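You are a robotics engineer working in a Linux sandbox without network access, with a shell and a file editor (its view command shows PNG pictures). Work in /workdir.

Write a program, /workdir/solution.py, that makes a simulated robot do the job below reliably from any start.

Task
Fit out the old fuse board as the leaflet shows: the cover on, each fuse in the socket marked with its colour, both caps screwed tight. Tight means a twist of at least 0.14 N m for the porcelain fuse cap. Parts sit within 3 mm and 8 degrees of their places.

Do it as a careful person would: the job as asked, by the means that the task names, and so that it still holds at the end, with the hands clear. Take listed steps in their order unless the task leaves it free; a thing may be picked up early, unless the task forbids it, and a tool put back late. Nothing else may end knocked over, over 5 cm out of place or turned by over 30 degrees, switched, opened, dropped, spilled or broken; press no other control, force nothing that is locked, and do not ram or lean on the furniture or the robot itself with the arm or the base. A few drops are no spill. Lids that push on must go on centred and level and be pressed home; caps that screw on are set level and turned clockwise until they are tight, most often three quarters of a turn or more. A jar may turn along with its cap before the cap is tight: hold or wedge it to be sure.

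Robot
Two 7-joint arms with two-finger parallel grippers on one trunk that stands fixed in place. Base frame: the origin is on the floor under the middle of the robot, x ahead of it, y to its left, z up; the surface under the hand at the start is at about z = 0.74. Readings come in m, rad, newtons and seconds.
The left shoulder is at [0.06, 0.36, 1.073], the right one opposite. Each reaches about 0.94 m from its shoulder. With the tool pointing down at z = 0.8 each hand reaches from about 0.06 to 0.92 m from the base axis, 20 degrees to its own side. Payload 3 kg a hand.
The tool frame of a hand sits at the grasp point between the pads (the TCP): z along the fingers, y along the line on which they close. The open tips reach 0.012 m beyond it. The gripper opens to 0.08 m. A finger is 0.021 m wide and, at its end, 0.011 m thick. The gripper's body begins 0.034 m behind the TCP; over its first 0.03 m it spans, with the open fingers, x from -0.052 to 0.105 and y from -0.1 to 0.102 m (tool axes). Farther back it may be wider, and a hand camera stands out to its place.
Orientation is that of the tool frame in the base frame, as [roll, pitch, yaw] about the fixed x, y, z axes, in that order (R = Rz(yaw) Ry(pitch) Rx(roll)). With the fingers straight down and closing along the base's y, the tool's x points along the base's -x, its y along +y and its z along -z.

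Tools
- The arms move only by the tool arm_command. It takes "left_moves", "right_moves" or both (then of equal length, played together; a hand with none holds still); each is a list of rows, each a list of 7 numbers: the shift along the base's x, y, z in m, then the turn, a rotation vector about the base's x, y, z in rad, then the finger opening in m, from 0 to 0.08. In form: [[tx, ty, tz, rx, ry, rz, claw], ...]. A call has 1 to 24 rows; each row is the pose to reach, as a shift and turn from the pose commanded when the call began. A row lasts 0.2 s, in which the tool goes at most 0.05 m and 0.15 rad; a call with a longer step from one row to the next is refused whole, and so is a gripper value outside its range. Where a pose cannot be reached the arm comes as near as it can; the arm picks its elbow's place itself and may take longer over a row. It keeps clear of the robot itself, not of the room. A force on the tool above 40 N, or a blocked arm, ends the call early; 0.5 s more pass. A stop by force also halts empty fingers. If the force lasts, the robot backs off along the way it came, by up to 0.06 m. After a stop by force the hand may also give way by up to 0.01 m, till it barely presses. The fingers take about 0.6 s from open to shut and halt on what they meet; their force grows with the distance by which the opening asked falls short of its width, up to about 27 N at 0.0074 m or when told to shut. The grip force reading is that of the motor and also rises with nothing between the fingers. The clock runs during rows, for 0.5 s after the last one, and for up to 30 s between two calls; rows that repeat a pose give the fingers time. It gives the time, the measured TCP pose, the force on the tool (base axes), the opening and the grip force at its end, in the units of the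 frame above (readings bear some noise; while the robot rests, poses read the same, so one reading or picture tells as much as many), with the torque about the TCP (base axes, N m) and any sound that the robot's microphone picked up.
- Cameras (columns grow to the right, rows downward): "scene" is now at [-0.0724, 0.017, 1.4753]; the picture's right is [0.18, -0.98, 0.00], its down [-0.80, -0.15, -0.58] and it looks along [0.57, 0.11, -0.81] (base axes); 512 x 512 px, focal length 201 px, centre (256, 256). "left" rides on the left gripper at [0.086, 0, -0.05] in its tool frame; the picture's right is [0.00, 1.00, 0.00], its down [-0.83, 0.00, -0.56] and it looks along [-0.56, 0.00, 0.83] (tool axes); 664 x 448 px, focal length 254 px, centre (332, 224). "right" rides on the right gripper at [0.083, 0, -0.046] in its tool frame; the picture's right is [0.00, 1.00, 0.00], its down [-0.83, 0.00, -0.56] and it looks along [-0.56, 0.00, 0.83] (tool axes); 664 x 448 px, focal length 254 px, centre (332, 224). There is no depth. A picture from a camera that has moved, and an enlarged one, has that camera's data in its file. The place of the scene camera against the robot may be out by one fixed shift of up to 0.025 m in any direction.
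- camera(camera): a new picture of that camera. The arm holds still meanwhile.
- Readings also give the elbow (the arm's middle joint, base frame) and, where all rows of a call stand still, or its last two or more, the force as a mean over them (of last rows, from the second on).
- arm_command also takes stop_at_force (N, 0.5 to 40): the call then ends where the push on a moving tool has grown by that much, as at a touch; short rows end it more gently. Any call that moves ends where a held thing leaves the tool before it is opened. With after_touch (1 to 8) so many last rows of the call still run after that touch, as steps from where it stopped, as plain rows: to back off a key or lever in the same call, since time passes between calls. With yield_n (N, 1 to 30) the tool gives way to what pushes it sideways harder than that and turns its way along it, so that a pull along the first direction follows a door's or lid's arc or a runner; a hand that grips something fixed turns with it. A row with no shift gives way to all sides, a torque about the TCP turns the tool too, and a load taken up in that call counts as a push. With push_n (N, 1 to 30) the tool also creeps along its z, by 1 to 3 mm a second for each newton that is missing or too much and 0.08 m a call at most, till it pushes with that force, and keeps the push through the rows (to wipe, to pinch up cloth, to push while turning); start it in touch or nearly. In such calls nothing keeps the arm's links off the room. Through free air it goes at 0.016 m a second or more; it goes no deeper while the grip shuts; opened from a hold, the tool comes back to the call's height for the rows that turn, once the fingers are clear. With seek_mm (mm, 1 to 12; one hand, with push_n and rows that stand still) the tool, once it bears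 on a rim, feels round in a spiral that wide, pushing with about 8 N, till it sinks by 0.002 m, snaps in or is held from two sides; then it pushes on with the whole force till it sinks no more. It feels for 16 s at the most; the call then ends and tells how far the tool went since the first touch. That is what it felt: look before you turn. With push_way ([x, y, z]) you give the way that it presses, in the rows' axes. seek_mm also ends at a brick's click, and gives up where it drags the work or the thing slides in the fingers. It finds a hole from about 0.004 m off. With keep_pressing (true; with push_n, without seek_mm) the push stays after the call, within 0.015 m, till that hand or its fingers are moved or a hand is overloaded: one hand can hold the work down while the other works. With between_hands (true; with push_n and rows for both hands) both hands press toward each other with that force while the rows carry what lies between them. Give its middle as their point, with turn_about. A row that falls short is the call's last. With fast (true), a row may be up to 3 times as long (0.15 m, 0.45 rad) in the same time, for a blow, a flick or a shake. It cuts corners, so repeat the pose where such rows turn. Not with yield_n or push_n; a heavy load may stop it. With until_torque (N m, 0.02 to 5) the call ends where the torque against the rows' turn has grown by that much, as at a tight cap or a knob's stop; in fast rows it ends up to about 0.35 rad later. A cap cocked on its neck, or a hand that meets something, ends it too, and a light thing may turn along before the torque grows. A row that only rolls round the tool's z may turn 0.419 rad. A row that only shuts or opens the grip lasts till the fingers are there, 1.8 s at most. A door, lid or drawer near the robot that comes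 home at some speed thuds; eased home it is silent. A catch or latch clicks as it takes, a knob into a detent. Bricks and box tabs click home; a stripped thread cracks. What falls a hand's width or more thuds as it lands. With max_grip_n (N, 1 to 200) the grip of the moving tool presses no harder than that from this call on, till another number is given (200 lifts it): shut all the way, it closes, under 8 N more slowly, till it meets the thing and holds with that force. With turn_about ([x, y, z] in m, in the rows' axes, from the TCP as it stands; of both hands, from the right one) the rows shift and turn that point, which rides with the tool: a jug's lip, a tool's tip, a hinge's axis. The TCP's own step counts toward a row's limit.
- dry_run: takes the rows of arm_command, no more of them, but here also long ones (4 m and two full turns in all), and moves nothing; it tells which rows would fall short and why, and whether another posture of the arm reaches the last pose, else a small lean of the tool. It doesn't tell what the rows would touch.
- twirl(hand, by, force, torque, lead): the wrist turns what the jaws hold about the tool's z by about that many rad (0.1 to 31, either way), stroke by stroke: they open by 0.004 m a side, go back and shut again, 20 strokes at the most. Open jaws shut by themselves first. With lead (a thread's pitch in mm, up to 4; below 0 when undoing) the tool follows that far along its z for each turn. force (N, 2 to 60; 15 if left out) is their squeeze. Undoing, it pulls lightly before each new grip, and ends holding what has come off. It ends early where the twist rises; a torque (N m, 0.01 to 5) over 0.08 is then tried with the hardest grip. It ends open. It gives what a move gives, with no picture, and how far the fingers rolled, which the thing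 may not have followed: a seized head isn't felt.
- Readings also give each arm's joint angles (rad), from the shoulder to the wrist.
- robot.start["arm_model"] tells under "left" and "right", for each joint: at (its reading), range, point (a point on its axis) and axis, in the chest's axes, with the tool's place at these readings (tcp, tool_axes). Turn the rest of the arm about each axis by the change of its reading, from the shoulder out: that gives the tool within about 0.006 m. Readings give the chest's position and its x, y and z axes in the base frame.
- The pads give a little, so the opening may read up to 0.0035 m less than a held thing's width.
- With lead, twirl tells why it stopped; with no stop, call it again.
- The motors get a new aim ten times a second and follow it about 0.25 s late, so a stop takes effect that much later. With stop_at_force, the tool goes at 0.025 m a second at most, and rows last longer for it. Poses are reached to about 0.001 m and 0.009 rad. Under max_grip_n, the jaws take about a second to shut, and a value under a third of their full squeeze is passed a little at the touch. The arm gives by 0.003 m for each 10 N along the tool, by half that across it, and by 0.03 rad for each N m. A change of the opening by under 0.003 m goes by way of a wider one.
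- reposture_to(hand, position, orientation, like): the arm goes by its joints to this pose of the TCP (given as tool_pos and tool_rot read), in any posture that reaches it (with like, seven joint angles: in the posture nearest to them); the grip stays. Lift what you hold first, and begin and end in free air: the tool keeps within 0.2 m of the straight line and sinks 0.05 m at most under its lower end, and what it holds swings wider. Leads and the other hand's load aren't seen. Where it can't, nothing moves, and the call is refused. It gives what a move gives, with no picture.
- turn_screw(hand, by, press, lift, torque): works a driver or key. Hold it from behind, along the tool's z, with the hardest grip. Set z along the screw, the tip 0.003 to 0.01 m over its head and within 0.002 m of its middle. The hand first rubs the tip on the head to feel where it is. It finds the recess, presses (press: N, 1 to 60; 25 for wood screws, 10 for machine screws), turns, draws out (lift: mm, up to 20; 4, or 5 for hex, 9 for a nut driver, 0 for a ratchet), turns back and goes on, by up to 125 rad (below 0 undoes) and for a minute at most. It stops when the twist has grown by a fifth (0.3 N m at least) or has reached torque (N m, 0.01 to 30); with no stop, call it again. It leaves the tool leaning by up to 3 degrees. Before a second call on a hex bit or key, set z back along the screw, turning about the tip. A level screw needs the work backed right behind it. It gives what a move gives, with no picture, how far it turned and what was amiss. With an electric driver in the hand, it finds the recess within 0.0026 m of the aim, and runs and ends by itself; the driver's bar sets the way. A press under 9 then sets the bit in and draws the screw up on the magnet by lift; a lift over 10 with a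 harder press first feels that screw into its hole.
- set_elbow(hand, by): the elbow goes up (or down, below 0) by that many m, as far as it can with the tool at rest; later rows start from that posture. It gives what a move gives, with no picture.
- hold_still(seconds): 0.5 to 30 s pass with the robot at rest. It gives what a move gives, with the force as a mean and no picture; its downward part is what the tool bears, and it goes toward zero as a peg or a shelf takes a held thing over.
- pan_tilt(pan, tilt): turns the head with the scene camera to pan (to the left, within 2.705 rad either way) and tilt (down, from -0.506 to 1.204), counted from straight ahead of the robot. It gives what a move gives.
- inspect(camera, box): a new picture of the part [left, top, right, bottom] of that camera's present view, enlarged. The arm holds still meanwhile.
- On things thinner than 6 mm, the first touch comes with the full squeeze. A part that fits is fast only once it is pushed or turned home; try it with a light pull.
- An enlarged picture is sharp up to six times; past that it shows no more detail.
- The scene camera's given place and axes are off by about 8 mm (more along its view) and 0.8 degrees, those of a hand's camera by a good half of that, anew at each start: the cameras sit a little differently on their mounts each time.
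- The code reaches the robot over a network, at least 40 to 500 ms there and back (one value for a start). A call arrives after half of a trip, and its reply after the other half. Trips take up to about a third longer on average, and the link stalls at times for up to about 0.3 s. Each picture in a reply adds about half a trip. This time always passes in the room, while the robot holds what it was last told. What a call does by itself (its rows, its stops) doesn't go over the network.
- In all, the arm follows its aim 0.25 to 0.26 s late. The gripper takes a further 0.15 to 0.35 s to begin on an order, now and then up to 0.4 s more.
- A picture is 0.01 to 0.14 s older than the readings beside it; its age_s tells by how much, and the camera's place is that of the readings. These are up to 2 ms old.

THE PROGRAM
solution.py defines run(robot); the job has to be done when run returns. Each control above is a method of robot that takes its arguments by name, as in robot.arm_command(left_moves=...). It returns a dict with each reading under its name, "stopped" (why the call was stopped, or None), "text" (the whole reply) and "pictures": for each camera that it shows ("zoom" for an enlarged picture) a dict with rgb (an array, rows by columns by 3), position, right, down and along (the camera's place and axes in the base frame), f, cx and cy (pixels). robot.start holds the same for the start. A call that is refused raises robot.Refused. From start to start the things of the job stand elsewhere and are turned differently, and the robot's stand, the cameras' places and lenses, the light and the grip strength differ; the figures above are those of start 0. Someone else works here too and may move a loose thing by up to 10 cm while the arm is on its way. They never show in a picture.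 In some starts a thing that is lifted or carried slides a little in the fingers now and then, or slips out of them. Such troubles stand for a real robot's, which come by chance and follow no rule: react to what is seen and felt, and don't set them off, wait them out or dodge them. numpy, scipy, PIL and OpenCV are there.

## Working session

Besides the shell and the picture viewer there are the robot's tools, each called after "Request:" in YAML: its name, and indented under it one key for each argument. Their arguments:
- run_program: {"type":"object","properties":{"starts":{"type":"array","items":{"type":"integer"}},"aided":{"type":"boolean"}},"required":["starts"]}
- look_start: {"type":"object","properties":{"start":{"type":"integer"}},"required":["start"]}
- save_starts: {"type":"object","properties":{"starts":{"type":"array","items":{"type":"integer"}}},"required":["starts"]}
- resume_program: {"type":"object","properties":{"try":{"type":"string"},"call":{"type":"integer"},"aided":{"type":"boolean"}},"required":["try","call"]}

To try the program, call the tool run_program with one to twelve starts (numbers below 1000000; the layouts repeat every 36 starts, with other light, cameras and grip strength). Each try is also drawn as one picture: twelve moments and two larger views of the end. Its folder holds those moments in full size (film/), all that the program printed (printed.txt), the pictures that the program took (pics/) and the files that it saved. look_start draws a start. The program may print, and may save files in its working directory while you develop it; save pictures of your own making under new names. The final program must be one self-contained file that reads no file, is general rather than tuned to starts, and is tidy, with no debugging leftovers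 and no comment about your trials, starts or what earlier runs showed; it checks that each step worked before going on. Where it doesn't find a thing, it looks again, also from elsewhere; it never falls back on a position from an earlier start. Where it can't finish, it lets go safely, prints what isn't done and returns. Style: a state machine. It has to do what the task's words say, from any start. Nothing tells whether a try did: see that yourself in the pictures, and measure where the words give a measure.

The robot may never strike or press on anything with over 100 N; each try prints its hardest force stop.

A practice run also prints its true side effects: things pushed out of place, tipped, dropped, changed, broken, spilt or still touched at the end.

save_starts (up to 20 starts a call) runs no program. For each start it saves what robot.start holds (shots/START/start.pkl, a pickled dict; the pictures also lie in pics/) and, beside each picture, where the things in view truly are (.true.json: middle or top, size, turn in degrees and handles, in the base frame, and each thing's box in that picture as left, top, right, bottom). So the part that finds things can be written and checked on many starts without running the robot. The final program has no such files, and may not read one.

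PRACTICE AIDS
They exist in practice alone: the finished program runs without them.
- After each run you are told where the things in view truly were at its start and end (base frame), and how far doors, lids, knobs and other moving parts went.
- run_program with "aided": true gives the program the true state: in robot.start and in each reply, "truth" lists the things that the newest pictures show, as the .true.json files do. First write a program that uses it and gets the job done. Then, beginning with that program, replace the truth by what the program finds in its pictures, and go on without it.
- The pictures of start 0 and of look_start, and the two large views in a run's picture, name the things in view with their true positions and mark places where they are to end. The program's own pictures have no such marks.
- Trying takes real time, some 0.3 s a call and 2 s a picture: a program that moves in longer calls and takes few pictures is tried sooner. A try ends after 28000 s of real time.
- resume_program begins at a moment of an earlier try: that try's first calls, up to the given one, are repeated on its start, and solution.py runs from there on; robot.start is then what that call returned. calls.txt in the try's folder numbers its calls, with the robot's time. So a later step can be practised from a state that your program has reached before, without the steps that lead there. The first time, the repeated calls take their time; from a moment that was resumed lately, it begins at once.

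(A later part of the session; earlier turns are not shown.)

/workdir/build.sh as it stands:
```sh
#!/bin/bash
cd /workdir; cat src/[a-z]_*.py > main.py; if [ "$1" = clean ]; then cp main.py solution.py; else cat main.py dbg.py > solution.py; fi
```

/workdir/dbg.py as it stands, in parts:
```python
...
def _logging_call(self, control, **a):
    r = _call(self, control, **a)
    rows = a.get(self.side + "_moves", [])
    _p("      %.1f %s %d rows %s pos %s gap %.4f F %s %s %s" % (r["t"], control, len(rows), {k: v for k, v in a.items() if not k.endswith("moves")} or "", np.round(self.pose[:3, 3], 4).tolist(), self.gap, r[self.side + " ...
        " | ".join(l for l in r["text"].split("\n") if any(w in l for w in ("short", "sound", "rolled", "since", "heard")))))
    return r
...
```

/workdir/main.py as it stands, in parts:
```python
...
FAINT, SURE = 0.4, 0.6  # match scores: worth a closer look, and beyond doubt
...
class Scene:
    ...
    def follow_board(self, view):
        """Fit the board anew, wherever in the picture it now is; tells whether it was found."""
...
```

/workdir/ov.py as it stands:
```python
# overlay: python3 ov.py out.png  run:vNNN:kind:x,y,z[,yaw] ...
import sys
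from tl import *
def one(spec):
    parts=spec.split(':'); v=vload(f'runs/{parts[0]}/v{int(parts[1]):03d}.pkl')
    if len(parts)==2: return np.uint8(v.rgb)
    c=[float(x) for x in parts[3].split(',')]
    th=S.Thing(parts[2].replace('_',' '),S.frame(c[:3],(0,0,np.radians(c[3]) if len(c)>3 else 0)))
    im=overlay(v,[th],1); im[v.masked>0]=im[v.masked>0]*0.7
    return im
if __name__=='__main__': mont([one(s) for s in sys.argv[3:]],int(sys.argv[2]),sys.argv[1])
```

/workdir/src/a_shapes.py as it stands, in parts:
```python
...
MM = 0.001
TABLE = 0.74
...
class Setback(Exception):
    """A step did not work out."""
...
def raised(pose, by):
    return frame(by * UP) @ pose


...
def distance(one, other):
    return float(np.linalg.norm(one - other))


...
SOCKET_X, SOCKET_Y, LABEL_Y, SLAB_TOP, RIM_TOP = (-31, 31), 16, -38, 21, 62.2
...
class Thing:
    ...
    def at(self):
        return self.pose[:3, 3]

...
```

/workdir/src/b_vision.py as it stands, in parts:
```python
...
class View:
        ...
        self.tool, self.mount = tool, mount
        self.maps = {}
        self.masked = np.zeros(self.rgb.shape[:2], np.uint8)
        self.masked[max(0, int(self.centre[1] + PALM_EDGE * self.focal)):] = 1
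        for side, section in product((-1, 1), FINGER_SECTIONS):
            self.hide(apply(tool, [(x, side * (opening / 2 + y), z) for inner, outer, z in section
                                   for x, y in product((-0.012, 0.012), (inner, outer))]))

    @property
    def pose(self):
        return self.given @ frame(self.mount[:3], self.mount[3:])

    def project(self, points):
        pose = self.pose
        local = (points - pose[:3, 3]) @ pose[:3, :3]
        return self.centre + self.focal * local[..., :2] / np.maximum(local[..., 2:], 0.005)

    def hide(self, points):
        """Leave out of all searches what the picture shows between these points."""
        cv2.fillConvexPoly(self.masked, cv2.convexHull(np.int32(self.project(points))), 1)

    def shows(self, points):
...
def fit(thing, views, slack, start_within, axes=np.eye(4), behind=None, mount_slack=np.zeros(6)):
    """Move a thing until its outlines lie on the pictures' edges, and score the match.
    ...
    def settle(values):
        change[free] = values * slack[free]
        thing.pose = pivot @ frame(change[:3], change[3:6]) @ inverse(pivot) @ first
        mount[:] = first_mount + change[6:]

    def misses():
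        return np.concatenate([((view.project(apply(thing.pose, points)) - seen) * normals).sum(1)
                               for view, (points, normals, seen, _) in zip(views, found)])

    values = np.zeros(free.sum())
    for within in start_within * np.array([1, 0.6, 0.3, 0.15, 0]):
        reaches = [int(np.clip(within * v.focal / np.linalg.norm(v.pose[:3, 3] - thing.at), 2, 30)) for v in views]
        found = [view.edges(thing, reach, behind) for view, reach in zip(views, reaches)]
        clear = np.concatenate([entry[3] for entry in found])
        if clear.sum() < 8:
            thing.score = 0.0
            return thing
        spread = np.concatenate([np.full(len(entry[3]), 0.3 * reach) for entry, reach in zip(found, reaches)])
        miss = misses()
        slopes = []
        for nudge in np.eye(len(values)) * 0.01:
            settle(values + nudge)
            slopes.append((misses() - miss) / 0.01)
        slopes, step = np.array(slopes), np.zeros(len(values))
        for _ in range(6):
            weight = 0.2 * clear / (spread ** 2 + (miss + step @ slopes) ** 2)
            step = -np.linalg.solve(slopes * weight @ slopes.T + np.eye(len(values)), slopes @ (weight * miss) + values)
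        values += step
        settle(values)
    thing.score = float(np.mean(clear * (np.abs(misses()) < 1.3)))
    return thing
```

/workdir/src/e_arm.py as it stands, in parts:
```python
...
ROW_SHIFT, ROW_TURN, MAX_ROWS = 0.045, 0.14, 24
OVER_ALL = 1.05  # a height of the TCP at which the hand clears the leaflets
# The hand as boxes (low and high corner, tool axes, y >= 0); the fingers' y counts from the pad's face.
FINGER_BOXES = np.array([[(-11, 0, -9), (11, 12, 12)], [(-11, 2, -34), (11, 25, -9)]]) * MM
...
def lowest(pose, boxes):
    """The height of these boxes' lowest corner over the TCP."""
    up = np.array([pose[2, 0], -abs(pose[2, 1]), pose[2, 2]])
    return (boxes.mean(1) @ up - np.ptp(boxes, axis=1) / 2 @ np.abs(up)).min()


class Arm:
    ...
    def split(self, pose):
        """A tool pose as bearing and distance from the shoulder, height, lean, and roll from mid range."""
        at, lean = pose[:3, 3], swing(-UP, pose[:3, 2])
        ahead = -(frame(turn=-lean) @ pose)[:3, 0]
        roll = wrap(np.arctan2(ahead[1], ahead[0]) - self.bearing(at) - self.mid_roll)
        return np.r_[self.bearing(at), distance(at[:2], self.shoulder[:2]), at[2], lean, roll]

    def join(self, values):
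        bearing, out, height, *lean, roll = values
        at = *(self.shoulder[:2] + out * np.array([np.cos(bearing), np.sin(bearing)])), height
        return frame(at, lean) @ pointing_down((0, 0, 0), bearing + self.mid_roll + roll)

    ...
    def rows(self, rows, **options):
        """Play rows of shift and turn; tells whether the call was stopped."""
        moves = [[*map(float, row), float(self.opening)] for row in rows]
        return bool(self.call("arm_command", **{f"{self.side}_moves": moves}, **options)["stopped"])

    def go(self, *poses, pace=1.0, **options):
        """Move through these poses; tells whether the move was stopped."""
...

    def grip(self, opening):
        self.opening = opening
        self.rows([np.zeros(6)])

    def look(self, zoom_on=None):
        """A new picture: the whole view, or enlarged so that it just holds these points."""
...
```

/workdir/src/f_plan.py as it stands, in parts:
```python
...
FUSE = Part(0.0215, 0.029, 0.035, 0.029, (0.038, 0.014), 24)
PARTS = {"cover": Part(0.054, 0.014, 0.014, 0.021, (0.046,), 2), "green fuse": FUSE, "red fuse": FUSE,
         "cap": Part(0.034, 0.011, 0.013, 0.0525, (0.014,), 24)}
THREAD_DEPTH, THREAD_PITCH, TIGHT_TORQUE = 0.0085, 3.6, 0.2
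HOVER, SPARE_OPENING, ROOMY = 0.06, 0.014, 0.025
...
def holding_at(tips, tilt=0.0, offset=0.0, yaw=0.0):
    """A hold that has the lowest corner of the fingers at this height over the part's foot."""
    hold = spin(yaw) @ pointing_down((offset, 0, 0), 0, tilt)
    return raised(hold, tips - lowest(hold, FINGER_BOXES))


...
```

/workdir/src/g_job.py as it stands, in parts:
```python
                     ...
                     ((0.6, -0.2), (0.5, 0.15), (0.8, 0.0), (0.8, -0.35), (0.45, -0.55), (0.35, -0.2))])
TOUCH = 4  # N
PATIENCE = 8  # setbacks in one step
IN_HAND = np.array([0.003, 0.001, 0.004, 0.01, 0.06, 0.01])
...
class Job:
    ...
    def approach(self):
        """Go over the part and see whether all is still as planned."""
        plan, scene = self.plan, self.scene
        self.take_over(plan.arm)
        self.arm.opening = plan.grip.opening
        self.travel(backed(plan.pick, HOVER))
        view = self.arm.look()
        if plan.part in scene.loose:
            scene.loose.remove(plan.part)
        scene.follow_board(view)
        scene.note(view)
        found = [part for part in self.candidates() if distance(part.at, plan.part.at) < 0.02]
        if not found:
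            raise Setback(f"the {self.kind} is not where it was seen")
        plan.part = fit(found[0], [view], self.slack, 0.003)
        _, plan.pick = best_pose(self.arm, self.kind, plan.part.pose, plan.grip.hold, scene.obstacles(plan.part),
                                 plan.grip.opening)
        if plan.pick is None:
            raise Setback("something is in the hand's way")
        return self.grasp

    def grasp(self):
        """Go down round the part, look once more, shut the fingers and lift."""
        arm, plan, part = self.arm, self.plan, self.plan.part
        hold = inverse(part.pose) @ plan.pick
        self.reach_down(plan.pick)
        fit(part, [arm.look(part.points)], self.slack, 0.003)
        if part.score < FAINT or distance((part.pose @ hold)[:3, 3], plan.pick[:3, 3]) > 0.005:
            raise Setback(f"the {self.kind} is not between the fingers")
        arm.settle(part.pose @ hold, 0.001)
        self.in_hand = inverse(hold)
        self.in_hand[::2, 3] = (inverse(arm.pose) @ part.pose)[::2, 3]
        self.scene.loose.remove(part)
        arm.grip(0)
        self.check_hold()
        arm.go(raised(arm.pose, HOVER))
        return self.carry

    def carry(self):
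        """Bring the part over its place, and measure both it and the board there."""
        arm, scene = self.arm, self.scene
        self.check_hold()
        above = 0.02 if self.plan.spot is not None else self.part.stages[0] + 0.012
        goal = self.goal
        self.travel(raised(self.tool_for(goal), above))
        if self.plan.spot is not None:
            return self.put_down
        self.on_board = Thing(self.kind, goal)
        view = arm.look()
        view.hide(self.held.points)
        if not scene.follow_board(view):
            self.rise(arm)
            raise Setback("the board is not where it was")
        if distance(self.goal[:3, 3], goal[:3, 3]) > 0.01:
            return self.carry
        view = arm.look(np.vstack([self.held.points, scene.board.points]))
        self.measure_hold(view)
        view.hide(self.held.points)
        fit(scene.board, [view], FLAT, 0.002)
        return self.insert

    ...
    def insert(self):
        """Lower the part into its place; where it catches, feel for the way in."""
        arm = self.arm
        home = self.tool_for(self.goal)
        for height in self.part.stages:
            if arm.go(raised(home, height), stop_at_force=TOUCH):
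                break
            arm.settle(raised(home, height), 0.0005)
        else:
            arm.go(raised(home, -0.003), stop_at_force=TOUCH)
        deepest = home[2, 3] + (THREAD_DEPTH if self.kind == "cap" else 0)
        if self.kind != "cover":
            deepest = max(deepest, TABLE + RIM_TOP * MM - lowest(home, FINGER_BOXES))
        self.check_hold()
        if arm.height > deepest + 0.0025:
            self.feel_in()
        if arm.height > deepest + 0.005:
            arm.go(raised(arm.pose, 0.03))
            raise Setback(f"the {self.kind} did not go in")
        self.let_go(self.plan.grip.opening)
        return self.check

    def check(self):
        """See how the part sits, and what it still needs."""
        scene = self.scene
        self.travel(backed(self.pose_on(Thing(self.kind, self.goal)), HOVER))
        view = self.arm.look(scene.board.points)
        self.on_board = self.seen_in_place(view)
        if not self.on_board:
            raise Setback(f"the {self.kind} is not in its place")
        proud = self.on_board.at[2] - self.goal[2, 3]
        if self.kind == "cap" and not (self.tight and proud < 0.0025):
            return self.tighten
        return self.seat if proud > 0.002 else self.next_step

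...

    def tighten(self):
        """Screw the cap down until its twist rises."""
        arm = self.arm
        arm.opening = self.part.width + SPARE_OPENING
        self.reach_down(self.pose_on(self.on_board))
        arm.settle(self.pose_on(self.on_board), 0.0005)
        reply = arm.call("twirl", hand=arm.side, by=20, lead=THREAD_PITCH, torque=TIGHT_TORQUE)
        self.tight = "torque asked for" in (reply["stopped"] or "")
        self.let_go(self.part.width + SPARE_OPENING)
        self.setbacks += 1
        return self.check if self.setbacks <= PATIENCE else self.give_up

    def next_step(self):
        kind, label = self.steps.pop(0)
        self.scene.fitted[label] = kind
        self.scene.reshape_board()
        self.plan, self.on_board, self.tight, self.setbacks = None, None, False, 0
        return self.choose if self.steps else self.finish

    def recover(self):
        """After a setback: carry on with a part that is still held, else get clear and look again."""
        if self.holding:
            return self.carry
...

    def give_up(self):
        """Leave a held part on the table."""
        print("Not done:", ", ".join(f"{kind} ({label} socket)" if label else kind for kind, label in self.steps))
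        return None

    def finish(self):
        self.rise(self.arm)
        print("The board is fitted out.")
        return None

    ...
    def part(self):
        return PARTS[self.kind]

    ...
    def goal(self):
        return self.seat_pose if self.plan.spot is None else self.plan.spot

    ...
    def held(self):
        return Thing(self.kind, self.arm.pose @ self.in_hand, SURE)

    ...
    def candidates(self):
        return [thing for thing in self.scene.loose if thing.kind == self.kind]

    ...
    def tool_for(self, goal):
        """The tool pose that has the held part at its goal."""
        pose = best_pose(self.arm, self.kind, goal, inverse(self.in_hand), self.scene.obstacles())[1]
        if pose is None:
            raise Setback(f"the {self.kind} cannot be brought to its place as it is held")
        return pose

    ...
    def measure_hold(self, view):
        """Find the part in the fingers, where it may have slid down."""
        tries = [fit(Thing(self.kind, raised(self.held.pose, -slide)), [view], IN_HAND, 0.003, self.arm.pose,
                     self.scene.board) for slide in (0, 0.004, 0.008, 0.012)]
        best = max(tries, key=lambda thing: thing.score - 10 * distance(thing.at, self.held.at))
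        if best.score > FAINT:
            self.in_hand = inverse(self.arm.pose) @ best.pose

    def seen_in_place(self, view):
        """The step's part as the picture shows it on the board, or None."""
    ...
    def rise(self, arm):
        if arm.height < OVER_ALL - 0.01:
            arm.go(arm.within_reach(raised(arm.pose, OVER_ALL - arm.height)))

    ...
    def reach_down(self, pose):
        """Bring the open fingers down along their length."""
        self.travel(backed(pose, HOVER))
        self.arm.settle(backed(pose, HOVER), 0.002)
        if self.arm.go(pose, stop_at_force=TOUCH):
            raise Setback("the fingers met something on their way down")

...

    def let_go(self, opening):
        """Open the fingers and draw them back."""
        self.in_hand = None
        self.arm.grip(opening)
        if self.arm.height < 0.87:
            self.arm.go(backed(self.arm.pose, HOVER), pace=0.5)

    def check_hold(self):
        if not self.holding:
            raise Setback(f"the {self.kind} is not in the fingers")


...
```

View /tmp/m.png

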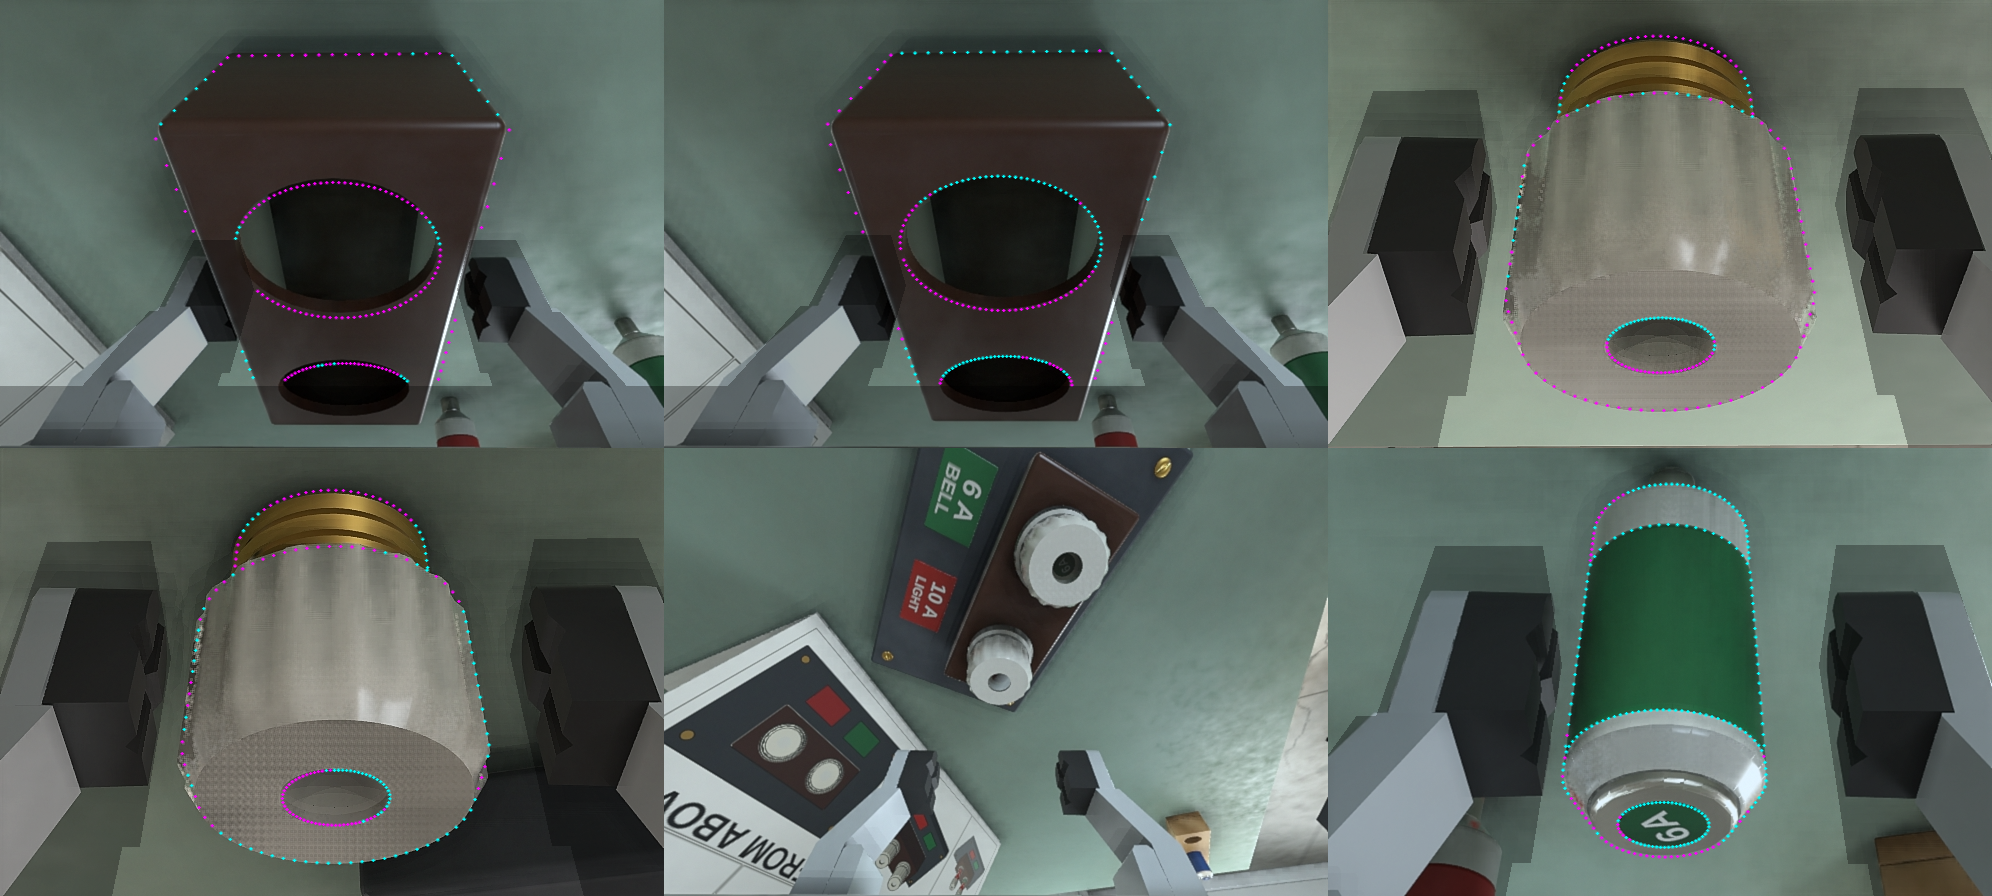

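```bash
cd /workdir && cat > ed.py <<'EOF'
def sub(f,a,b):
    f='/workdir/src/'+f; s=open(f).read(); assert s.count(a)==1,(f,s.count(a),a); open(f,'w').write(s.replace(a,b))
def between(f,a,b,new):
    f='/workdir/src/'+f; s=open(f).read(); assert s.count(a)==1,(f,a); i=s.index(a); j=s.index(b,i+1); open(f,'w').write(s[:i]+new+s[j:])
EOF
grep -n -E "fit\[approach\]" runs/017_start17/log.txt | cut -c1-120; python3 - <<'EOF'
from ed import *
sub('b_vision.py','''    for within in start_within * np.array([1, 0.6, 0.3, 0.15, 0]):
        reaches = [int(np.clip(within * v.focal / np.linalg.norm(v.pose[:3, 3] - thing.at), 2, 30)) for v in views]
''','''    scales = np.array([view.focal / distance(view.pose[:3, 3], pivot[:3, 3]) for view in views])
    for within in np.maximum(start_within * np.array([1, 0.6, 0.3, 0.15, 0]), 0.0006):
        reaches = np.int32(np.clip(within * scales, 2, 30))
''')
sub('b_vision.py','''(np.abs(misses()) < 1.3)))''','''(np.abs(misses()) < np.maximum(1.3, 2.5 * spread - 1))))''')
sub('e_arm.py','''    def grip(self, opening):''','''    def creep_to(self, height):
        """Sink slowly to this height, or until a touch."""
        depth = self.height - height
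        steps = np.linspace(0, depth, int(np.clip(depth / 0.0015, 1, MAX_ROWS)) + 1)[1:]
        self.rows([(0, 0, -step, 0, 0, 0) for step in steps], stop_at_force=TOUCH)

    def screw(self, angle, step, lead=0.0, **options):
        """Turn clockwise (back, below 0) in rows of this step, sinking by lead per turn; tells whether stopped."""
        angles = np.linspace(0, angle, int(np.ceil(abs(angle) / step)) + 1)[1:]
        return self.rows([(0, 0, -lead * a / (2 * np.pi), 0, 0, -a) for a in angles], **options)

    def grip(self, opening):''')
sub('e_arm.py','''    @property
    def height(self):''','''    @property
    def twist(self):
        return self.readings[f"{self.side}_ft_torque"][2]

    @property
    def height(self):''')
sub('e_arm.py','OVER_ALL = 1.05','TOUCH = 4  # N\nOVER_ALL = 1.05')
sub('g_job.py','TOUCH = 4  # N\n','')
sub('f_plan.py','THREAD_DEPTH, THREAD_PITCH, TIGHT_TORQUE = 0.0085, 3.6, 0.2','THREAD_DEPTH, THREAD_PITCH, STROKE, TIGHT_TWIST = 0.0085, 0.0036, 3.0, 0.19')
sub('f_plan.py','(0.046,), 2)','(0.046, 0.01), 2)')
between('g_job.py','        found = [part for part in self.candidates() if','        _, plan.pick','''        found = [part for part in self.candidates() if distance(part.at, plan.part.at) < 0.02]
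        if not found:
            raise Setback(f"the {self.kind} is not where it was seen")
        plan.part = fit(found[0], [view], self.slack, 0.003)
        if plan.part.score < SURE:
            plan.part.kind, plan.part.score = "other", SURE
            raise Setback(f"this is no {self.kind}")
''')
between('g_job.py','        view = arm.look()\n        view.hide(self.held.points)','        return self.insert','''        view = arm.look()
        view.hide(self.held.points)
        if not scene.follow_board(view):
            self.rise(arm)
            raise Setback("the board is not where it was")
        if distance(self.goal[:3, 3], goal[:3, 3]) > 0.01:
            return self.carry
        self.measure_hold(arm.look(self.held.points))
''')
between('g_job.py','        home = self.tool_for(self.goal)\n','        self.check_hold()\n        if arm.height > deepest + 0.0025','''        home = self.tool_for(self.goal)
        deepest = home[2, 3] + (THREAD_DEPTH if self.kind == "cap" else 0)
        limit = deepest - 0.003
        if self.kind != "cover":  # the fingers stop short of the socket's rim
            limit = max(limit, TABLE + RIM_TOP * MM - lowest(home, FINGER_BOXES) + 0.002)
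            deepest = max(deepest, limit)
        for height in self.part.stages:
            if arm.go(raised(home, height), stop_at_force=TOUCH):
                break
            arm.settle(raised(home, height), 0.0005)
        else:
            arm.creep_to(limit)
''')
between('g_job.py','        view = self.arm.look(scene.board.points)\n','        if not self.on_board','''        view = self.arm.look()
        self.on_board = self.seen_in_place(view) if scene.follow_board(view) else None
''')
between('g_job.py','    def tighten(self):','    def next_step','''    def tighten(self):
        """Screw the cap down stroke by stroke, slowly near its end, until its twist rises."""
        arm = self.arm
        arm.opening = opening = self.part.width + 0.01
        proud = self.on_board.at[2] - self.goal[2, 3]
        home = arm.join(np.r_[arm.split(self.goal @ holding_at(self.part.tips_home))[:6], STROKE / 2])
        self.reach_down(raised(home, proud))
        while proud > -THREAD_PITCH:
            arm.settle(raised(home, max(proud, 0)), 0.0007)
            arm.grip(0)
            sink = THREAD_PITCH * STROKE / (2 * np.pi)
            if arm.screw(STROKE, 0.3 if proud - sink > 0.001 else 0.125, THREAD_PITCH * (proud > 0), until_torque=0.12):
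                self.tight = self.twist_home()
                break
            proud -= sink
            arm.grip(opening)
            arm.screw(-STROKE, 0.4)
        self.let_go(opening)
        self.setbacks += 1
        return self.check if self.setbacks <= PATIENCE else self.give_up

''')
sub('g_job.py','''    def let_go(self, opening):''','''    def twist_home(self):
        """Turn on by small steps while measuring the twist; tells whether it got high enough."""
        twists = []
        for _ in range(12):
            self.arm.screw(0.04, 0.04)
            twists.append(self.arm.twist)
            self.arm.grip(0)
            twists.append(self.arm.twist)
            if np.mean(twists[-4:]) > TIGHT_TWIST and len(twists) >= 4:
                return True
        return False

    def let_go(self, opening):''')
between('g_job.py','    def give_up(self):','    def finish','''    def give_up(self):
        """Leave a held part on the table, get clear, and tell what is not done."""
        print("Not done:", ", ".join(f"{kind} ({label} socket)" if label else kind for kind, label in self.steps))
        if not self.holding:
            self.let_go(max(self.arm.opening, 0.04))
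            self.rise(self.arm)
        return None

''')
EOF
sed -i 's/r\[self.side + "_ft_force"\], r\["stopped"\] or ""/str(r[self.side + "_ft_force"]) + " Tz %.2f" % self.twist, (r["stopped"] or "")[:90]/' dbg.py; ./build.sh; python3 -c "import main"
```

```text
23:      fit[approach] cover score 0.73 at [0.5774, 0.0371, 0.74] moved [-0.2  0.6  0. ] tilt 0.0
40:      fit[approach] cover score 0.65 at [0.5781, 0.0358, 0.74] moved [-0.1  1.7  0. ] tilt 0.0
82:      fit[approach] green fuse score 0.91 at [0.4654, 0.1022, 0.74] moved [-0. -0.  0.] tilt 0.0
133:      fit[approach] red fuse score 0.87 at [0.5344, 0.1788, 0.74] moved [ 0.  -0.1  0. ] tilt 0.0
180:      fit[approach] cap score 0.96 at [0.3618, -0.1165, 0.74] moved [-0.  0.  0.] tilt 0.0
240:      fit[approach] cap score 0.94 at [0.438, 0.0491, 0.74] moved [ 0. -0.  0.] tilt 0.0
352:      fit[approach] cap score 0.34 at [0.4337, -0.4856, 0.74] moved [ 1.8 -0.9  0. ] tilt 0.0
369:      fit[approach] cap score 0.33 at [0.433, -0.4872, 0.74] moved [ 2. -1.  0.] tilt 0.0
384:      fit[approach] cap score 0.36 at [0.4328, -0.4875, 0.74] moved [ 1.6 -1.   0. ] tilt 0.0
399:      fit[approach] cap score 0.36 at [0.4327, -0.4878, 0.74] moved [ 2.  -1.2  0. ] tilt 0.0
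435:      fit[approach] cap score 0.22 at [0.4302, -0.4841, 0.74] moved [-0.9 -0.4  0. ] tilt 0.0
```

Request:
run_program:
  starts: [17,8,2,5,10,18]

```text
start 17: the program ran to its end; ended at 225 s after 111 calls; force stops 0; side effects: none; picture: runs/018_start17/film.png
truly, at the start (base frame, m): slate fuse board middle [0.541, -0.178, 0.771], turned 36.0 degrees; two-hole fuse cover middle [0.579, 0.035, 0.758], turned 85.0 degrees; red bottle fuse middle [0.535, 0.178, 0.765], turned 46.0 degrees; green bottle fuse middle [0.466, 0.102, 0.765], turned -76.0 degrees; porcelain fuse cap middle [0.439, 0.049, 0.756], turned 120.0 degrees; porcelain fuse cap middle [0.363, -0.117, 0.756], turned 146.0 degrees; blue bottle fuse middle [0.43, 0.295, 0.771], turned 90.0 degrees; wooden fuse stand middle [0.43, 0.295, 0.753], turned -90.0 degrees; fuse board leaflet middle [0.788, -0.014, 0.873], turned -93.0 degrees; porcelain switch insert middle [0.44, -0.48, 0.764], turned -65.0 degrees; knurled brass ring middle [0.57, -0.53, 0.744], turned 90.0 degrees
truly, at the end (base frame, m): slate fuse board middle [0.541, -0.178, 0.771], turned 36.0 degrees; two-hole fuse cover middle [0.637, 0.109, 0.758], turned 85.0 degrees; red bottle fuse middle [0.535, 0.178, 0.765], turned 46.0 degrees; green bottle fuse middle [0.466, 0.102, 0.765], turned -76.0 degrees; porcelain fuse cap middle [0.439, 0.049, 0.756], turned 120.0 degrees; porcelain fuse cap middle [0.363, -0.117, 0.756], turned 146.0 degrees; fuse board leaflet middle [0.788, -0.014, 0.873], turned -93.0 degrees; blue bottle fuse middle [0.43, 0.295, 0.771], turned 90.0 degrees; wooden fuse stand middle [0.43, 0.295, 0.753], turned -90.0 degrees
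Setback in approach: the cover is not where it was seen
Setback in approach: the cover is not where it was seen
Setback in grasp: the cover is not in the fingers
Setback in grasp: the cover is not in the fingers
Setback in grasp: the cover is not in the fingers
Setback in grasp: the cover is not in the fingers
Setback in grasp: the cover is not in the fingers
Setback in grasp: the cover is not in the fingers
Setback in grasp: the cover is not between the fingers
Not done: cover, green fuse (green socket), red fuse (red socket), cap (green socket), cap (red socket)

start 8: the program ran to its end; ended at 193 s after 128 calls; force stops 3, the hardest at 40 N; side effects: fuse cap1 is still touched; picture: runs/018_start8/film.png
truly, at the start (base frame, m): slate fuse board middle [0.455, -0.171, 0.771], turned 89.0 degrees; two-hole fuse cover middle [0.454, -0.458, 0.758], turned -81.0 degrees; red bottle fuse middle [0.445, 0.016, 0.765], turned 36.0 degrees; green bottle fuse middle [0.334, -0.07, 0.765], turned -95.0 degrees; porcelain fuse cap middle [0.522, 0.129, 0.756], turned -4.0 degrees; porcelain fuse cap middle [0.509, -0.326, 0.756], turned 155.0 degrees; fuse board leaflet middle [0.763, -0.222, 0.873], turned -88.0 degrees; blue bottle fuse middle [0.38, 0.045, 0.771], turned 90.0 degrees; wooden fuse stand middle [0.38, 0.045, 0.753], turned -90.0 degrees
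truly, at the end (base frame, m): slate fuse board middle [0.447, -0.161, 0.771], turned 87.0 degrees; two-hole fuse cover middle [0.431, -0.16, 0.779], turned -93.0 degrees; red bottle fuse middle [0.432, -0.13, 0.794], turned -53.0 degrees; green bottle fuse middle [0.429, -0.191, 0.794], turned -53.0 degrees; porcelain fuse cap middle [0.494, 0.041, 0.756], turned -25.0 degrees; porcelain fuse cap middle [0.44, -0.201, 1.035], turned 151.0 degrees; blue bottle fuse middle [0.38, 0.045, 0.771], turned 90.0 degrees; wooden fuse stand middle [0.38, 0.045, 0.753], turned -90.0 degrees; fuse board leaflet middle [0.763, -0.222, 0.873], turned -88.0 degrees
Setback in approach: the cap is not where it was seen
Setback in carry: the board is not where it was
Setback in carry: the board is not where it was
Setback in carry: the board is not where it was
Setback in carry: the board is not where it was
Setback in carry: the arm was stopped on its way
Setback in carry: the board is not where it was
Setback in carry: the arm was stopped on its way
Setback in carry: the board is not where it was
Not done: cap (green socket), cap (red socket)

start 2: the program ran to its end; ended at 361 s after 262 calls; force stops 0; side effects: none; picture: runs/018_start2/film.png
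truly, at the start (base frame, m): slate fuse board middle [0.345, -0.446, 0.771], turned -64.0 degrees; two-hole fuse cover middle [0.356, -0.682, 0.758], turned -167.0 degrees; red bottle fuse middle [0.41, -0.197, 0.765], turned -140.0 degrees; green bottle fuse middle [0.483, -0.447, 0.765], turned -163.0 degrees; porcelain fuse cap middle [0.447, -0.273, 0.756], turned -28.0 degrees; porcelain fuse cap middle [0.524, -0.599, 0.756], turned 49.0 degrees; blue bottle fuse middle [0.33, -0.205, 0.771], turned 90.0 degrees; wooden fuse stand middle [0.33, -0.205, 0.753], turned -90.0 degrees; fuse board leaflet middle [0.721, -0.413, 0.873], turned -96.0 degrees
truly, at the end (base frame, m): slate fuse board middle [0.341, -0.442, 0.771], turned -62.0 degrees; two-hole fuse cover middle [0.354, -0.436, 0.779], turned -63.0 degrees; red bottle fuse middle [0.369, -0.462, 0.794], turned 95.0 degrees; porcelain fuse cap middle [0.447, -0.273, 0.756], turned -28.0 degrees; porcelain fuse cap middle [0.34, -0.408, 0.809], turned -89.0 degrees; blue bottle fuse middle [0.33, -0.205, 0.771], turned 90.0 degrees; wooden fuse stand middle [0.33, -0.205, 0.753], turned -90.0 degrees; fuse board leaflet middle [0.721, -0.413, 0.873], turned -96.0 degrees
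Setback in insert: the cap did not go in
Setback in tighten: the arm fell short of its pose
Setback in tighten: the arm fell short of its pose
Setback in tighten: the arm fell short of its pose
Setback in grasp: the cap is not between the fingers
Setback in grasp: the cap is not between the fingers
Setback in grasp: the cap is not between the fingers
Setback in grasp: the cap is not between the fingers
Setback in grasp: the cap is not between the fingers
Setback in grasp: the cap is not between the fingers
Setback in grasp: the cap is not between the fingers
Setback in grasp: the cap is not between the fingers
Setback in grasp: the cap is not between the fingers
Not done: cap (red socket)

start 5: the program ran to its end; ended at 93 s after 57 calls; force stops 0; side effects: none; picture: runs/018_start5/film.png
truly, at the start (base frame, m): slate fuse board middle [0.653, -0.14, 0.771], turned -22.0 degrees; two-hole fuse cover middle [0.915, -0.282, 0.758], turned 40.0 degrees; red bottle fuse middle [0.623, 0.133, 0.765], turned 126.0 degrees; green bottle fuse middle [0.421, 0.104, 0.765], turned 24.0 degrees; porcelain fuse cap middle [0.63, 0.059, 0.756], turned -75.0 degrees; porcelain fuse cap middle [0.744, -0.02, 0.756], turned 135.0 degrees; blue bottle fuse middle [0.484, -0.018, 0.771], turned 135.0 degrees; wooden fuse stand middle [0.484, -0.018, 0.753], turned -45.0 degrees
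truly, at the end (base frame, m): slate fuse board middle [0.653, -0.14, 0.771], turned -22.0 degrees; two-hole fuse cover middle [0.915, -0.282, 0.758], turned 40.0 degrees; red bottle fuse middle [0.623, 0.133, 0.765], turned 126.0 degrees; green bottle fuse middle [0.421, 0.104, 0.765], turned 24.0 degrees; porcelain fuse cap middle [0.63, 0.059, 0.756], turned -75.0 degrees; porcelain fuse cap middle [0.744, -0.02, 0.756], turned 135.0 degrees; fuse board leaflet middle [0.928, -0.005, 0.873], turned -48.0 degrees; porcelain switch insert middle [1.039, -0.559, 0.764], turned -20.0 degrees
Setback in approach: something is in the hand's way
Setback in choose: there is no way to take the cover where it stands
Setback in choose: there is no way to take the cover where it stands
Setback in approach: something is in the hand's way
Setback in choose: there is no way to take the cover where it stands
Setback in approach: something is in the hand's way
Setback in choose: there is no way to take the cover where it stands
Setback in choose: there is no way to take the cover where it stands
Setback in grasp: the cover is not between the fingers
Not done: cover, green fuse (green socket), red fuse (red socket), cap (green socket), cap (red socket)

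start 10: the program ran to its end; ended at 407 s after 199 calls; force stops 0; side effects: fuse cap0 is still touched; picture: runs/018_start10/film.png
truly, at the start (base frame, m): slate fuse board middle [0.443, -0.633, 0.771], turned -94.0 degrees; two-hole fuse cover middle [0.298, -0.548, 0.758], turned -117.0 degrees; red bottle fuse middle [0.246, -0.344, 0.765], turned -145.0 degrees; green bottle fuse middle [0.336, -0.394, 0.765], turned 75.0 degrees; porcelain fuse cap middle [0.42, -0.27, 0.756], turned 71.0 degrees; porcelain fuse cap middle [0.439, -0.482, 0.756], turned 85.0 degrees; blue bottle fuse middle [0.33, -0.205, 0.771], turned 90.0 degrees; wooden fuse stand middle [0.33, -0.205, 0.753], turned -90.0 degrees; fuse board leaflet middle [0.725, -0.437, 0.873], turned -103.0 degrees
truly, at the end (base frame, m): slate fuse board middle [0.415, -0.665, 0.771], turned -94.0 degrees; two-hole fuse cover middle [0.431, -0.666, 0.779], turned -94.0 degrees; red bottle fuse middle [0.429, -0.698, 0.794], turned -59.0 degrees; green bottle fuse middle [0.433, -0.636, 0.794], turned 41.0 degrees; porcelain fuse cap middle [0.44, -0.692, 0.861], turned 70.0 degrees; porcelain fuse cap middle [0.433, -0.635, 0.809], turned -9.0 degrees; porcelain switch insert middle [0.34, -0.98, 0.764], turned -65.0 degrees; fuse board leaflet middle [0.725, -0.437, 0.873], turned -103.0 degrees
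Setback in grasp: the cap is not between the fingers
Setback in carry: the board is not where it was
Setback in insert: the cap did not go in
Setback in insert: the cap did not go in
Setback in insert: the cap did not go in
Setback in insert: the cap did not go in
Setback in insert: the cap did not go in
Setback in insert: the cap did not go in
Setback in insert: the cap did not go in
Setback in insert: the cap did not go in
Not done: cap (red socket)

start 18: the program ran to its end; ended at 231 s after 147 calls; force stops 0; side effects: none; picture: runs/018_start18/film.png
truly, at the start (base frame, m): slate fuse board middle [0.689, -0.07, 0.771], turned -44.0 degrees; two-hole fuse cover middle [0.929, -0.18, 0.758], turned 100.0 degrees; red bottle fuse middle [0.518, -0.06, 0.765], turned -13.0 degrees; green bottle fuse middle [0.823, -0.016, 0.765], turned 178.0 degrees; porcelain fuse cap middle [0.55, 0.113, 0.756], turned 174.0 degrees; porcelain fuse cap middle [0.591, 0.056, 0.756], turned -47.0 degrees; blue bottle fuse middle [0.484, 0.053, 0.771], turned 135.0 degrees; wooden fuse stand middle [0.484, 0.053, 0.753], turned -45.0 degrees; fuse board leaflet middle [0.818, 0.239, 0.873], turned -40.0 degrees
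truly, at the end (base frame, m): slate fuse board middle [0.689, -0.07, 0.771], turned -44.0 degrees; two-hole fuse cover middle [0.929, -0.18, 0.758], turned 100.0 degrees; red bottle fuse middle [0.518, -0.06, 0.765], turned -13.0 degrees; green bottle fuse middle [0.823, -0.016, 0.765], turned 178.0 degrees; porcelain fuse cap middle [0.55, 0.113, 0.756], turned 174.0 degrees; porcelain fuse cap middle [0.591, 0.056, 0.756], turned -47.0 degrees
Setback in search: the cover is nowhere to be seen
Setback in search: the cover is nowhere to be seen
Setback in search: the cover is nowhere to be seen
Setback in search: the cover is nowhere to be seen
Setback in search: the cover is nowhere to be seen
Setback in search: the cover is nowhere to be seen
Setback in search: the cover is nowhere to be seen
Setback in search: the cover is nowhere to be seen
Setback in search: the cover is nowhere to be seen
Not done: cover, green fuse (green socket), red fuse (red socket), cap (green socket), cap (red socket)
```

```bash
cd /workdir && cat > lg.sh <<'EOF'
#!/bin/bash
# lg.sh run from to : compact log
cut -c1-${4:-200} runs/$1/log.txt | sed -n "$2,$3p" | grep -v -E "arm_command 1 rows  pos.*Tz -?[0-9.]+ *$" | sed -e 's/arm_command //' -e 's/stopped in row/SIR/' -e 's/(right hand): //' -e 's/^      / /'
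EOF
chmod +x lg.sh; cut -c1-230 runs/018_start17/log.txt | sed -n 14,70p; ./lg.sh 018_start18 12 32 260
```

```text
   loose: [('stand', [0.427, 0.297], 1.0), ('cap', [0.363, -0.116], 0.91), ('cover', [0.582, 0.036], 0.87), ('cap', [0.44, 0.05], 0.72), ('red fuse', [0.537, 0.18], 0.71), ('green fuse', [0.467, 0.102], 0.69), ('cap', [0.545, 0.21
   leaflets: [([0.77, -0.674], 2), ([0.788, -0.01], -4)] ('green', 'red') [ 1.391  0.591 -2.856  0.725 -8.129  4.414]
   cpu 11.1
11.7 CHOOSE [('cover', None)]
   plan: cost 0.46 right pick [ 0.65   0.655  0.766  0.    -0.     0.     0.003] gripcost 0.00 spot None
11.7 APPROACH [('cover', None)]
      26.0 arm_command 12 rows  pos [0.5811, 0.0364, 0.8239] gap 0.0681 F [0.3, -0.3, 1.0] Tz -0.02  
    v006 whole
      fit[follow_board] board score 0.00 at [0.5413, -0.1777, 0.74] moved [0. 0. 0.] tilt 0.0
  !! Setback('the cover is not where it was seen')
26.0 RECOVER [('cover', None)]
      27.9 arm_command 1 rows  pos [0.5813, 0.0361, 0.8243] gap 0.0681 F [-0.4, 0.7, 0.2] Tz 0.03  
      29.3 arm_command 4 rows  pos [0.5805, 0.0365, 0.8837] gap 0.0681 F [-0.2, -0.2, 0.2] Tz -0.03  
29.3 CHOOSE [('cover', None)]
   plan: cost 1.17 right pick [ 0.676  0.711  0.766  0.    -0.     0.     0.015] gripcost 0.00 spot None
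29.3 APPROACH [('cover', None)]
      31.9 arm_command 2 rows  pos [0.6154, 0.0852, 0.8317] gap 0.0681 F [-0.4, 0.6, 1.9] Tz 0.02  
    v007 whole
      fit[follow_board] board score 0.00 at [0.5413, -0.1777, 0.74] moved [0. 0. 0.] tilt 0.0
      fit[follow_board] board score 0.06 at [0.764, 0.1138, 0.74] moved [-0.1  0.2  0. ] tilt 0.0
  !! Setback('the cover is not where it was seen')
31.9 RECOVER [('cover', None)]
      34.2 arm_command 1 rows  pos [0.6154, 0.0862, 0.8311] gap 0.0681 F [-0.4, -0.4, 0.4] Tz 0.01  
      35.6 arm_command 4 rows  pos [0.6152, 0.0844, 0.8894] gap 0.0681 F [-0.2, -0.1, 0.7] Tz 0.00  
35.6 CHOOSE [('cover', None)]
   plan: cost 1.94 right pick [ 0.688  0.747  0.775 -0.057 -0.597  0.     1.572] gripcost 1.60 spot [ 0.61 -0.36  0.74]
   cpu 3.2
35.6 APPROACH [('cover', None)]
      43.1 arm_command 14 rows  pos [0.6026, 0.1199, 0.8222] gap 0.0428 F [0.6, -0.4, 0.9] Tz 0.00  
    v008 whole
      fit[follow_board] board score 0.88 at [0.5396, -0.1778, 0.74] moved [-1.6 -0.1  0. ] tilt 0.0
      fit[approach] cover score 0.62 at [0.6381, 0.114, 0.74] moved [-0.3 -0.5  0. ] tilt 0.0
   loose: [('stand', [0.427, 0.297], 1.0), ('cover', [0.638, 0.114], 0.62), ('cap', [0.363, -0.116], 0.91), ('cap', [0.439, 0.049], 0.89), ('green fuse', [0.466, 0.102], 0.86), ('red fuse', [0.535, 0.178], 0.77), ('cap', [0.545, 0
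43.1 GRASP [('cover', None)]
      45.4 arm_command 1 rows  pos [0.6046, 0.118, 0.8258] gap 0.0428 F [0.2, 0.7, 0.6] Tz 0.00  
      48.5 arm_command 2 rows {'stop_at_force': 4} pos [0.6373, 0.1128, 0.774] gap 0.0428 F [-0.2, 0.8, 0.5] Tz 0.01  
    v009 zoom
      fit[grasp] cover score 0.41 at [0.638, 0.1139, 0.74] moved [-0.1 -0.1  0. ] tilt 0.0
      49.5 arm_command 1 rows  pos [0.6376, 0.1144, 0.7756] gap 0.0428 F [0.0, 0.6, -0.1] Tz -0.01  
      51.2 arm_command 1 rows  pos [0.6376, 0.1142, 0.7756] gap 0.0217 F [0.3, 0.0, 0.5] Tz 0.01  
  !! Setback('the cover is not in the fingers')
51.2 RECOVER [('cover', None)]
      52.4 arm_command 1 rows  pos [0.6376, 0.1142, 0.7756] gap 0.0402 F [0.4, 0.1, 0.9] Tz 0.03  
      53.8 arm_command 4 rows  pos [0.6051, 0.1178, 0.8253] gap 0.0402 F [-1.0, -0.7, 0.7] Tz 0.02  
53.8 CHOOSE [('cover', None)]
   plan: cost 1.94 right pick [ 0.687  0.747  0.775 -0.055 -0.597  0.     1.577] gripcost 1.60 spot [ 0.61 -0.36  0.74]
53.8 SEARCH [('cover', None)]
      55.6 arm_command 5 rows  pos [0.6058, 0.1169, 1.0493] gap 0.0800 F [-1.0, 0.1, -0.1] Tz 0.01  
      60.6 arm_command 22 rows  pos [0.3888, -0.2345, 1.0505] gap 0.0800 F [-0.1, -0.3, 0.5] Tz -0.01  
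    v010 whole
      fit[follow_board] board score 0.99 at [0.5408, -0.1777, 0.74] moved [1.1 0.1 0. ] tilt 0.0
      63.0 arm_command 2 rows  pos [0.449, -0.2437, 1.0519] gap 0.0800 F [-1.9, 0.1, 1.3] Tz 0.01  
    v011 whole
      fit[follow_board] board score 1.00 at [0.5415, -0.1775, 0.74] moved [0.8 0.2 0. ] tilt 0.0
   loose: [('cap', [0.363, -0.116], 1.0), ('stand', [0.427, 0.297], 1.0), ('cap', [0.44, 0.049], 0.98), ('cover', [0.64, 0.113], 0.97), ('green fuse', [0.467, 0.101], 0.95), ('red fuse', [0.537, 0.178], 0.92), ('cap', [0.545, 0.21
63.0 CHOOSE [('cover', None)]
   plan: cost 1.99 right pick [ 0.684  0.749  0.775 -0.054 -0.598  0.     1.582] gripcost 1.60 spot [ 0.61 -0.36  0.74]
    v004 whole
    v005 zoom
 fit[calibrate] board score 0.93 at [0.6897, -0.0704, 0.74] moved [4.1 3.  0. ] tilt 0.0
 fit[calibrate] board score 0.93 at [0.6897, -0.0704, 0.74] moved [-0.  0.  0.] tilt 0.0
   loose: [('stand', [0.485, 0.05], 0.99), ('red fuse', [0.519, -0.062], 0.97), ('cap', [0.55, 0.11], 0.8), ('cap', [0.591, 0.054], 0.63), ('green fuse', [0.824, -0.017], 0.61), ('cap', [1.02, -0.465], 0.42)]
   leaflets: [([0.821, 0.24], 50), ([1.052, -0.26], 26)] ('green', 'red') [-2.808  3.572  2.941  3.996 13.514  4.829]
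   cpu 11.9
14.0 CHOOSE [('cover', None)]
14.0 SEARCH [('cover', None)]
 27.6 8 rows  pos [0.4554, -0.1804, 1.0494] gap 0.0800 F [0.2, 0.0, 0.4] Tz -0.02  
    v006 whole
 fit[follow_board] board score 0.96 at [0.69, -0.07, 0.74] moved [0.3 0.4 0. ] tilt 0.0
 30.3 2 rows  pos [0.4439, -0.2447, 1.0478] gap 0.0800 F [-1.1, 0.2, 0.8] Tz -0.02  
    v007 whole
 fit[follow_board] board score 0.94 at [0.6894, -0.0698, 0.74] moved [-0.5  0.3  0. ] tilt 0.0
 33.7 6 rows  pos [0.3344, -0.0449, 1.0525] gap 0.0800 F [-0.1, 0.3, 0.5] Tz 0.03  
    v008 whole
 fit[follow_board] board score 0.98 at [0.6911, -0.0691, 0.74] moved [1.6 0.7 0. ] tilt 0.0
 37.2 6 rows  pos [0.5666, -0.1121, 1.0508] gap 0.0800 F [-0.9, -0.1, 0.0] Tz 0.00  
    v009 whole
 fit[follow_board] board score 0.96 at [0.6901, -0.0706, 0.74] moved [-1.  -1.6  0. ] tilt 0.0
```

```bash
cd /workdir && python3 ov.py /tmp/m.png 3 018_start17:6:cover:0.637,0.109,0.74,85 018_start17:7:cover:0.637,0.109,0.74,85 018_start17:8:cover:0.637,0.109,0.74,85 018_start18:4:cover:0.929,-0.18,0.74,100 018_start18:9:cover:0.929,-0.18,0.74,100 018_start18:10:cover:0.929,-0.18,0.74,100; ./lg.sh 018_start5 12 75 260 | grep -v "follow_board"
```

```text
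    v005 zoom
 fit[calibrate] board score 0.93 at [0.6531, -0.1405, 0.74] moved [ 2.3 -1.4  0. ] tilt 0.0
 fit[calibrate] board score 0.93 at [0.6531, -0.1405, 0.74] moved [0. 0. 0.] tilt 0.0
   loose: [('cap', [0.744, -0.023], 0.89), ('cap', [0.63, 0.059], 0.88), ('cover', [0.914, -0.284], 0.86), ('stand', [0.485, -0.018], 0.84), ('red fuse', [0.624, 0.134], 0.66), ('green fuse', [0.422, 0.105], 0.63)]
   leaflets: [([0.943, 0.001], 48)] ('green', 'red') [-3.525  5.539 -3.012  6.915  3.906  3.645]
   cpu 11.3
12.0 CHOOSE [('cover', None)]
   plan: cost 1.47 right pick [ 0.057  0.821  0.768  0.128 -0.153  0.    -0.146] gripcost 0.75 spot None
12.0 APPROACH [('cover', None)]
 24.9 8 rows  pos [0.8735, -0.3195, 0.8296] gap 0.0681 F [-0.6, -0.7, -0.9] Tz -0.02  
    v006 whole
 fit[approach] cover score 0.75 at [0.915, -0.2811, 0.74] moved [0.3 0.3 0. ] tilt 0.0
  !! Setback("something is in the hand's way")
24.9 RECOVER [('cover', None)]
 28.2 4 rows  pos [0.8653, -0.3287, 0.8879] gap 0.0681 F [0.0, 0.1, -0.3] Tz -0.02  
28.2 CHOOSE [('cover', None)]
  !! Setback('there is no way to take the cover where it stands')
28.2 RECOVER [('cover', None)]
29.2 CHOOSE [('cover', None)]
29.2 SEARCH [('cover', None)]
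 30.7 4 rows  pos [0.8424, -0.3302, 1.0504] gap 0.0803 F [-0.2, -0.2, -0.1] Tz 0.01  
 33.5 11 rows  pos [0.4129, -0.2263, 1.0477] gap 0.0803 F [0.2, -0.2, -0.5] Tz 0.04  
    v007 whole
 35.9 2 rows  pos [0.4505, -0.2461, 1.0528] gap 0.0803 F [-0.2, -0.3, 0.6] Tz 0.02  
    v008 whole
   loose: [('cap', [0.743, -0.022], 0.95), ('cover', [0.914, -0.284], 0.87), ('cap', [0.63, 0.058], 0.84), ('stand', [0.485, -0.018], 0.79), ('red fuse', [0.624, 0.133], 0.7), ('green fuse', [0.422, 0.104], 0.68)]
35.9 CHOOSE [('cover', None)]
  !! Setback('there is no way to take the cover where it stands')
35.9 RECOVER [('cover', None)]
38.2 CHOOSE [('cover', None)]
38.2 SEARCH [('cover', None)]
 39.2 2 rows  pos [0.4135, -0.2275, 1.0483] gap 0.0803 F [0.2, 0.2, -0.6] Tz 0.00  
    v009 whole
 41.5 2 rows  pos [0.4492, -0.2453, 1.049] gap 0.0803 F [-0.1, -0.4, 0.4] Tz 0.00  
    v010 whole
   loose: [('cap', [0.743, -0.022], 0.95), ('cover', [0.913, -0.285], 0.85), ('cap', [0.63, 0.059], 0.83), ('green fuse', [0.422, 0.104], 0.68), ('red fuse', [0.625, 0.134], 0.66), ('stand', [0.484, -0.018], 0.64)]
41.5 CHOOSE [('cover', None)]
   plan: cost 1.45 right pick [ 0.055  0.82   0.768  0.13  -0.152  0.    -0.132] gripcost 0.75 spot None
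41.5 APPROACH [('cover', None)]
 47.1 12 rows  pos [0.8735, -0.3183, 0.8306] gap 0.0680 F [0.6, -0.1, -0.2] Tz 0.01  
    v011 whole
 fit[approach] cover score 0.74 at [0.9147, -0.2814, 0.74] moved [0.3 0.4 0. ] tilt 0.0
  !! Setback("something is in the hand's way")
47.1 RECOVER [('cover', None)]
 51.2 4 rows  pos [0.8634, -0.3285, 0.8876] gap 0.0680 F [0.6, -0.6, -0.1] Tz 0.00  
51.2 CHOOSE [('cover', None)]
  !! Setback('there is no way to take the cover where it stands')
51.2 RECOVER [('cover', None)]
52.2 CHOOSE [('cover', None)]
52.2 SEARCH [('cover', None)]
 53.6 4 rows  pos [0.8418, -0.3286, 1.0485] gap 0.0799 F [0.2, -0.1, -1.4] Tz -0.02  
```

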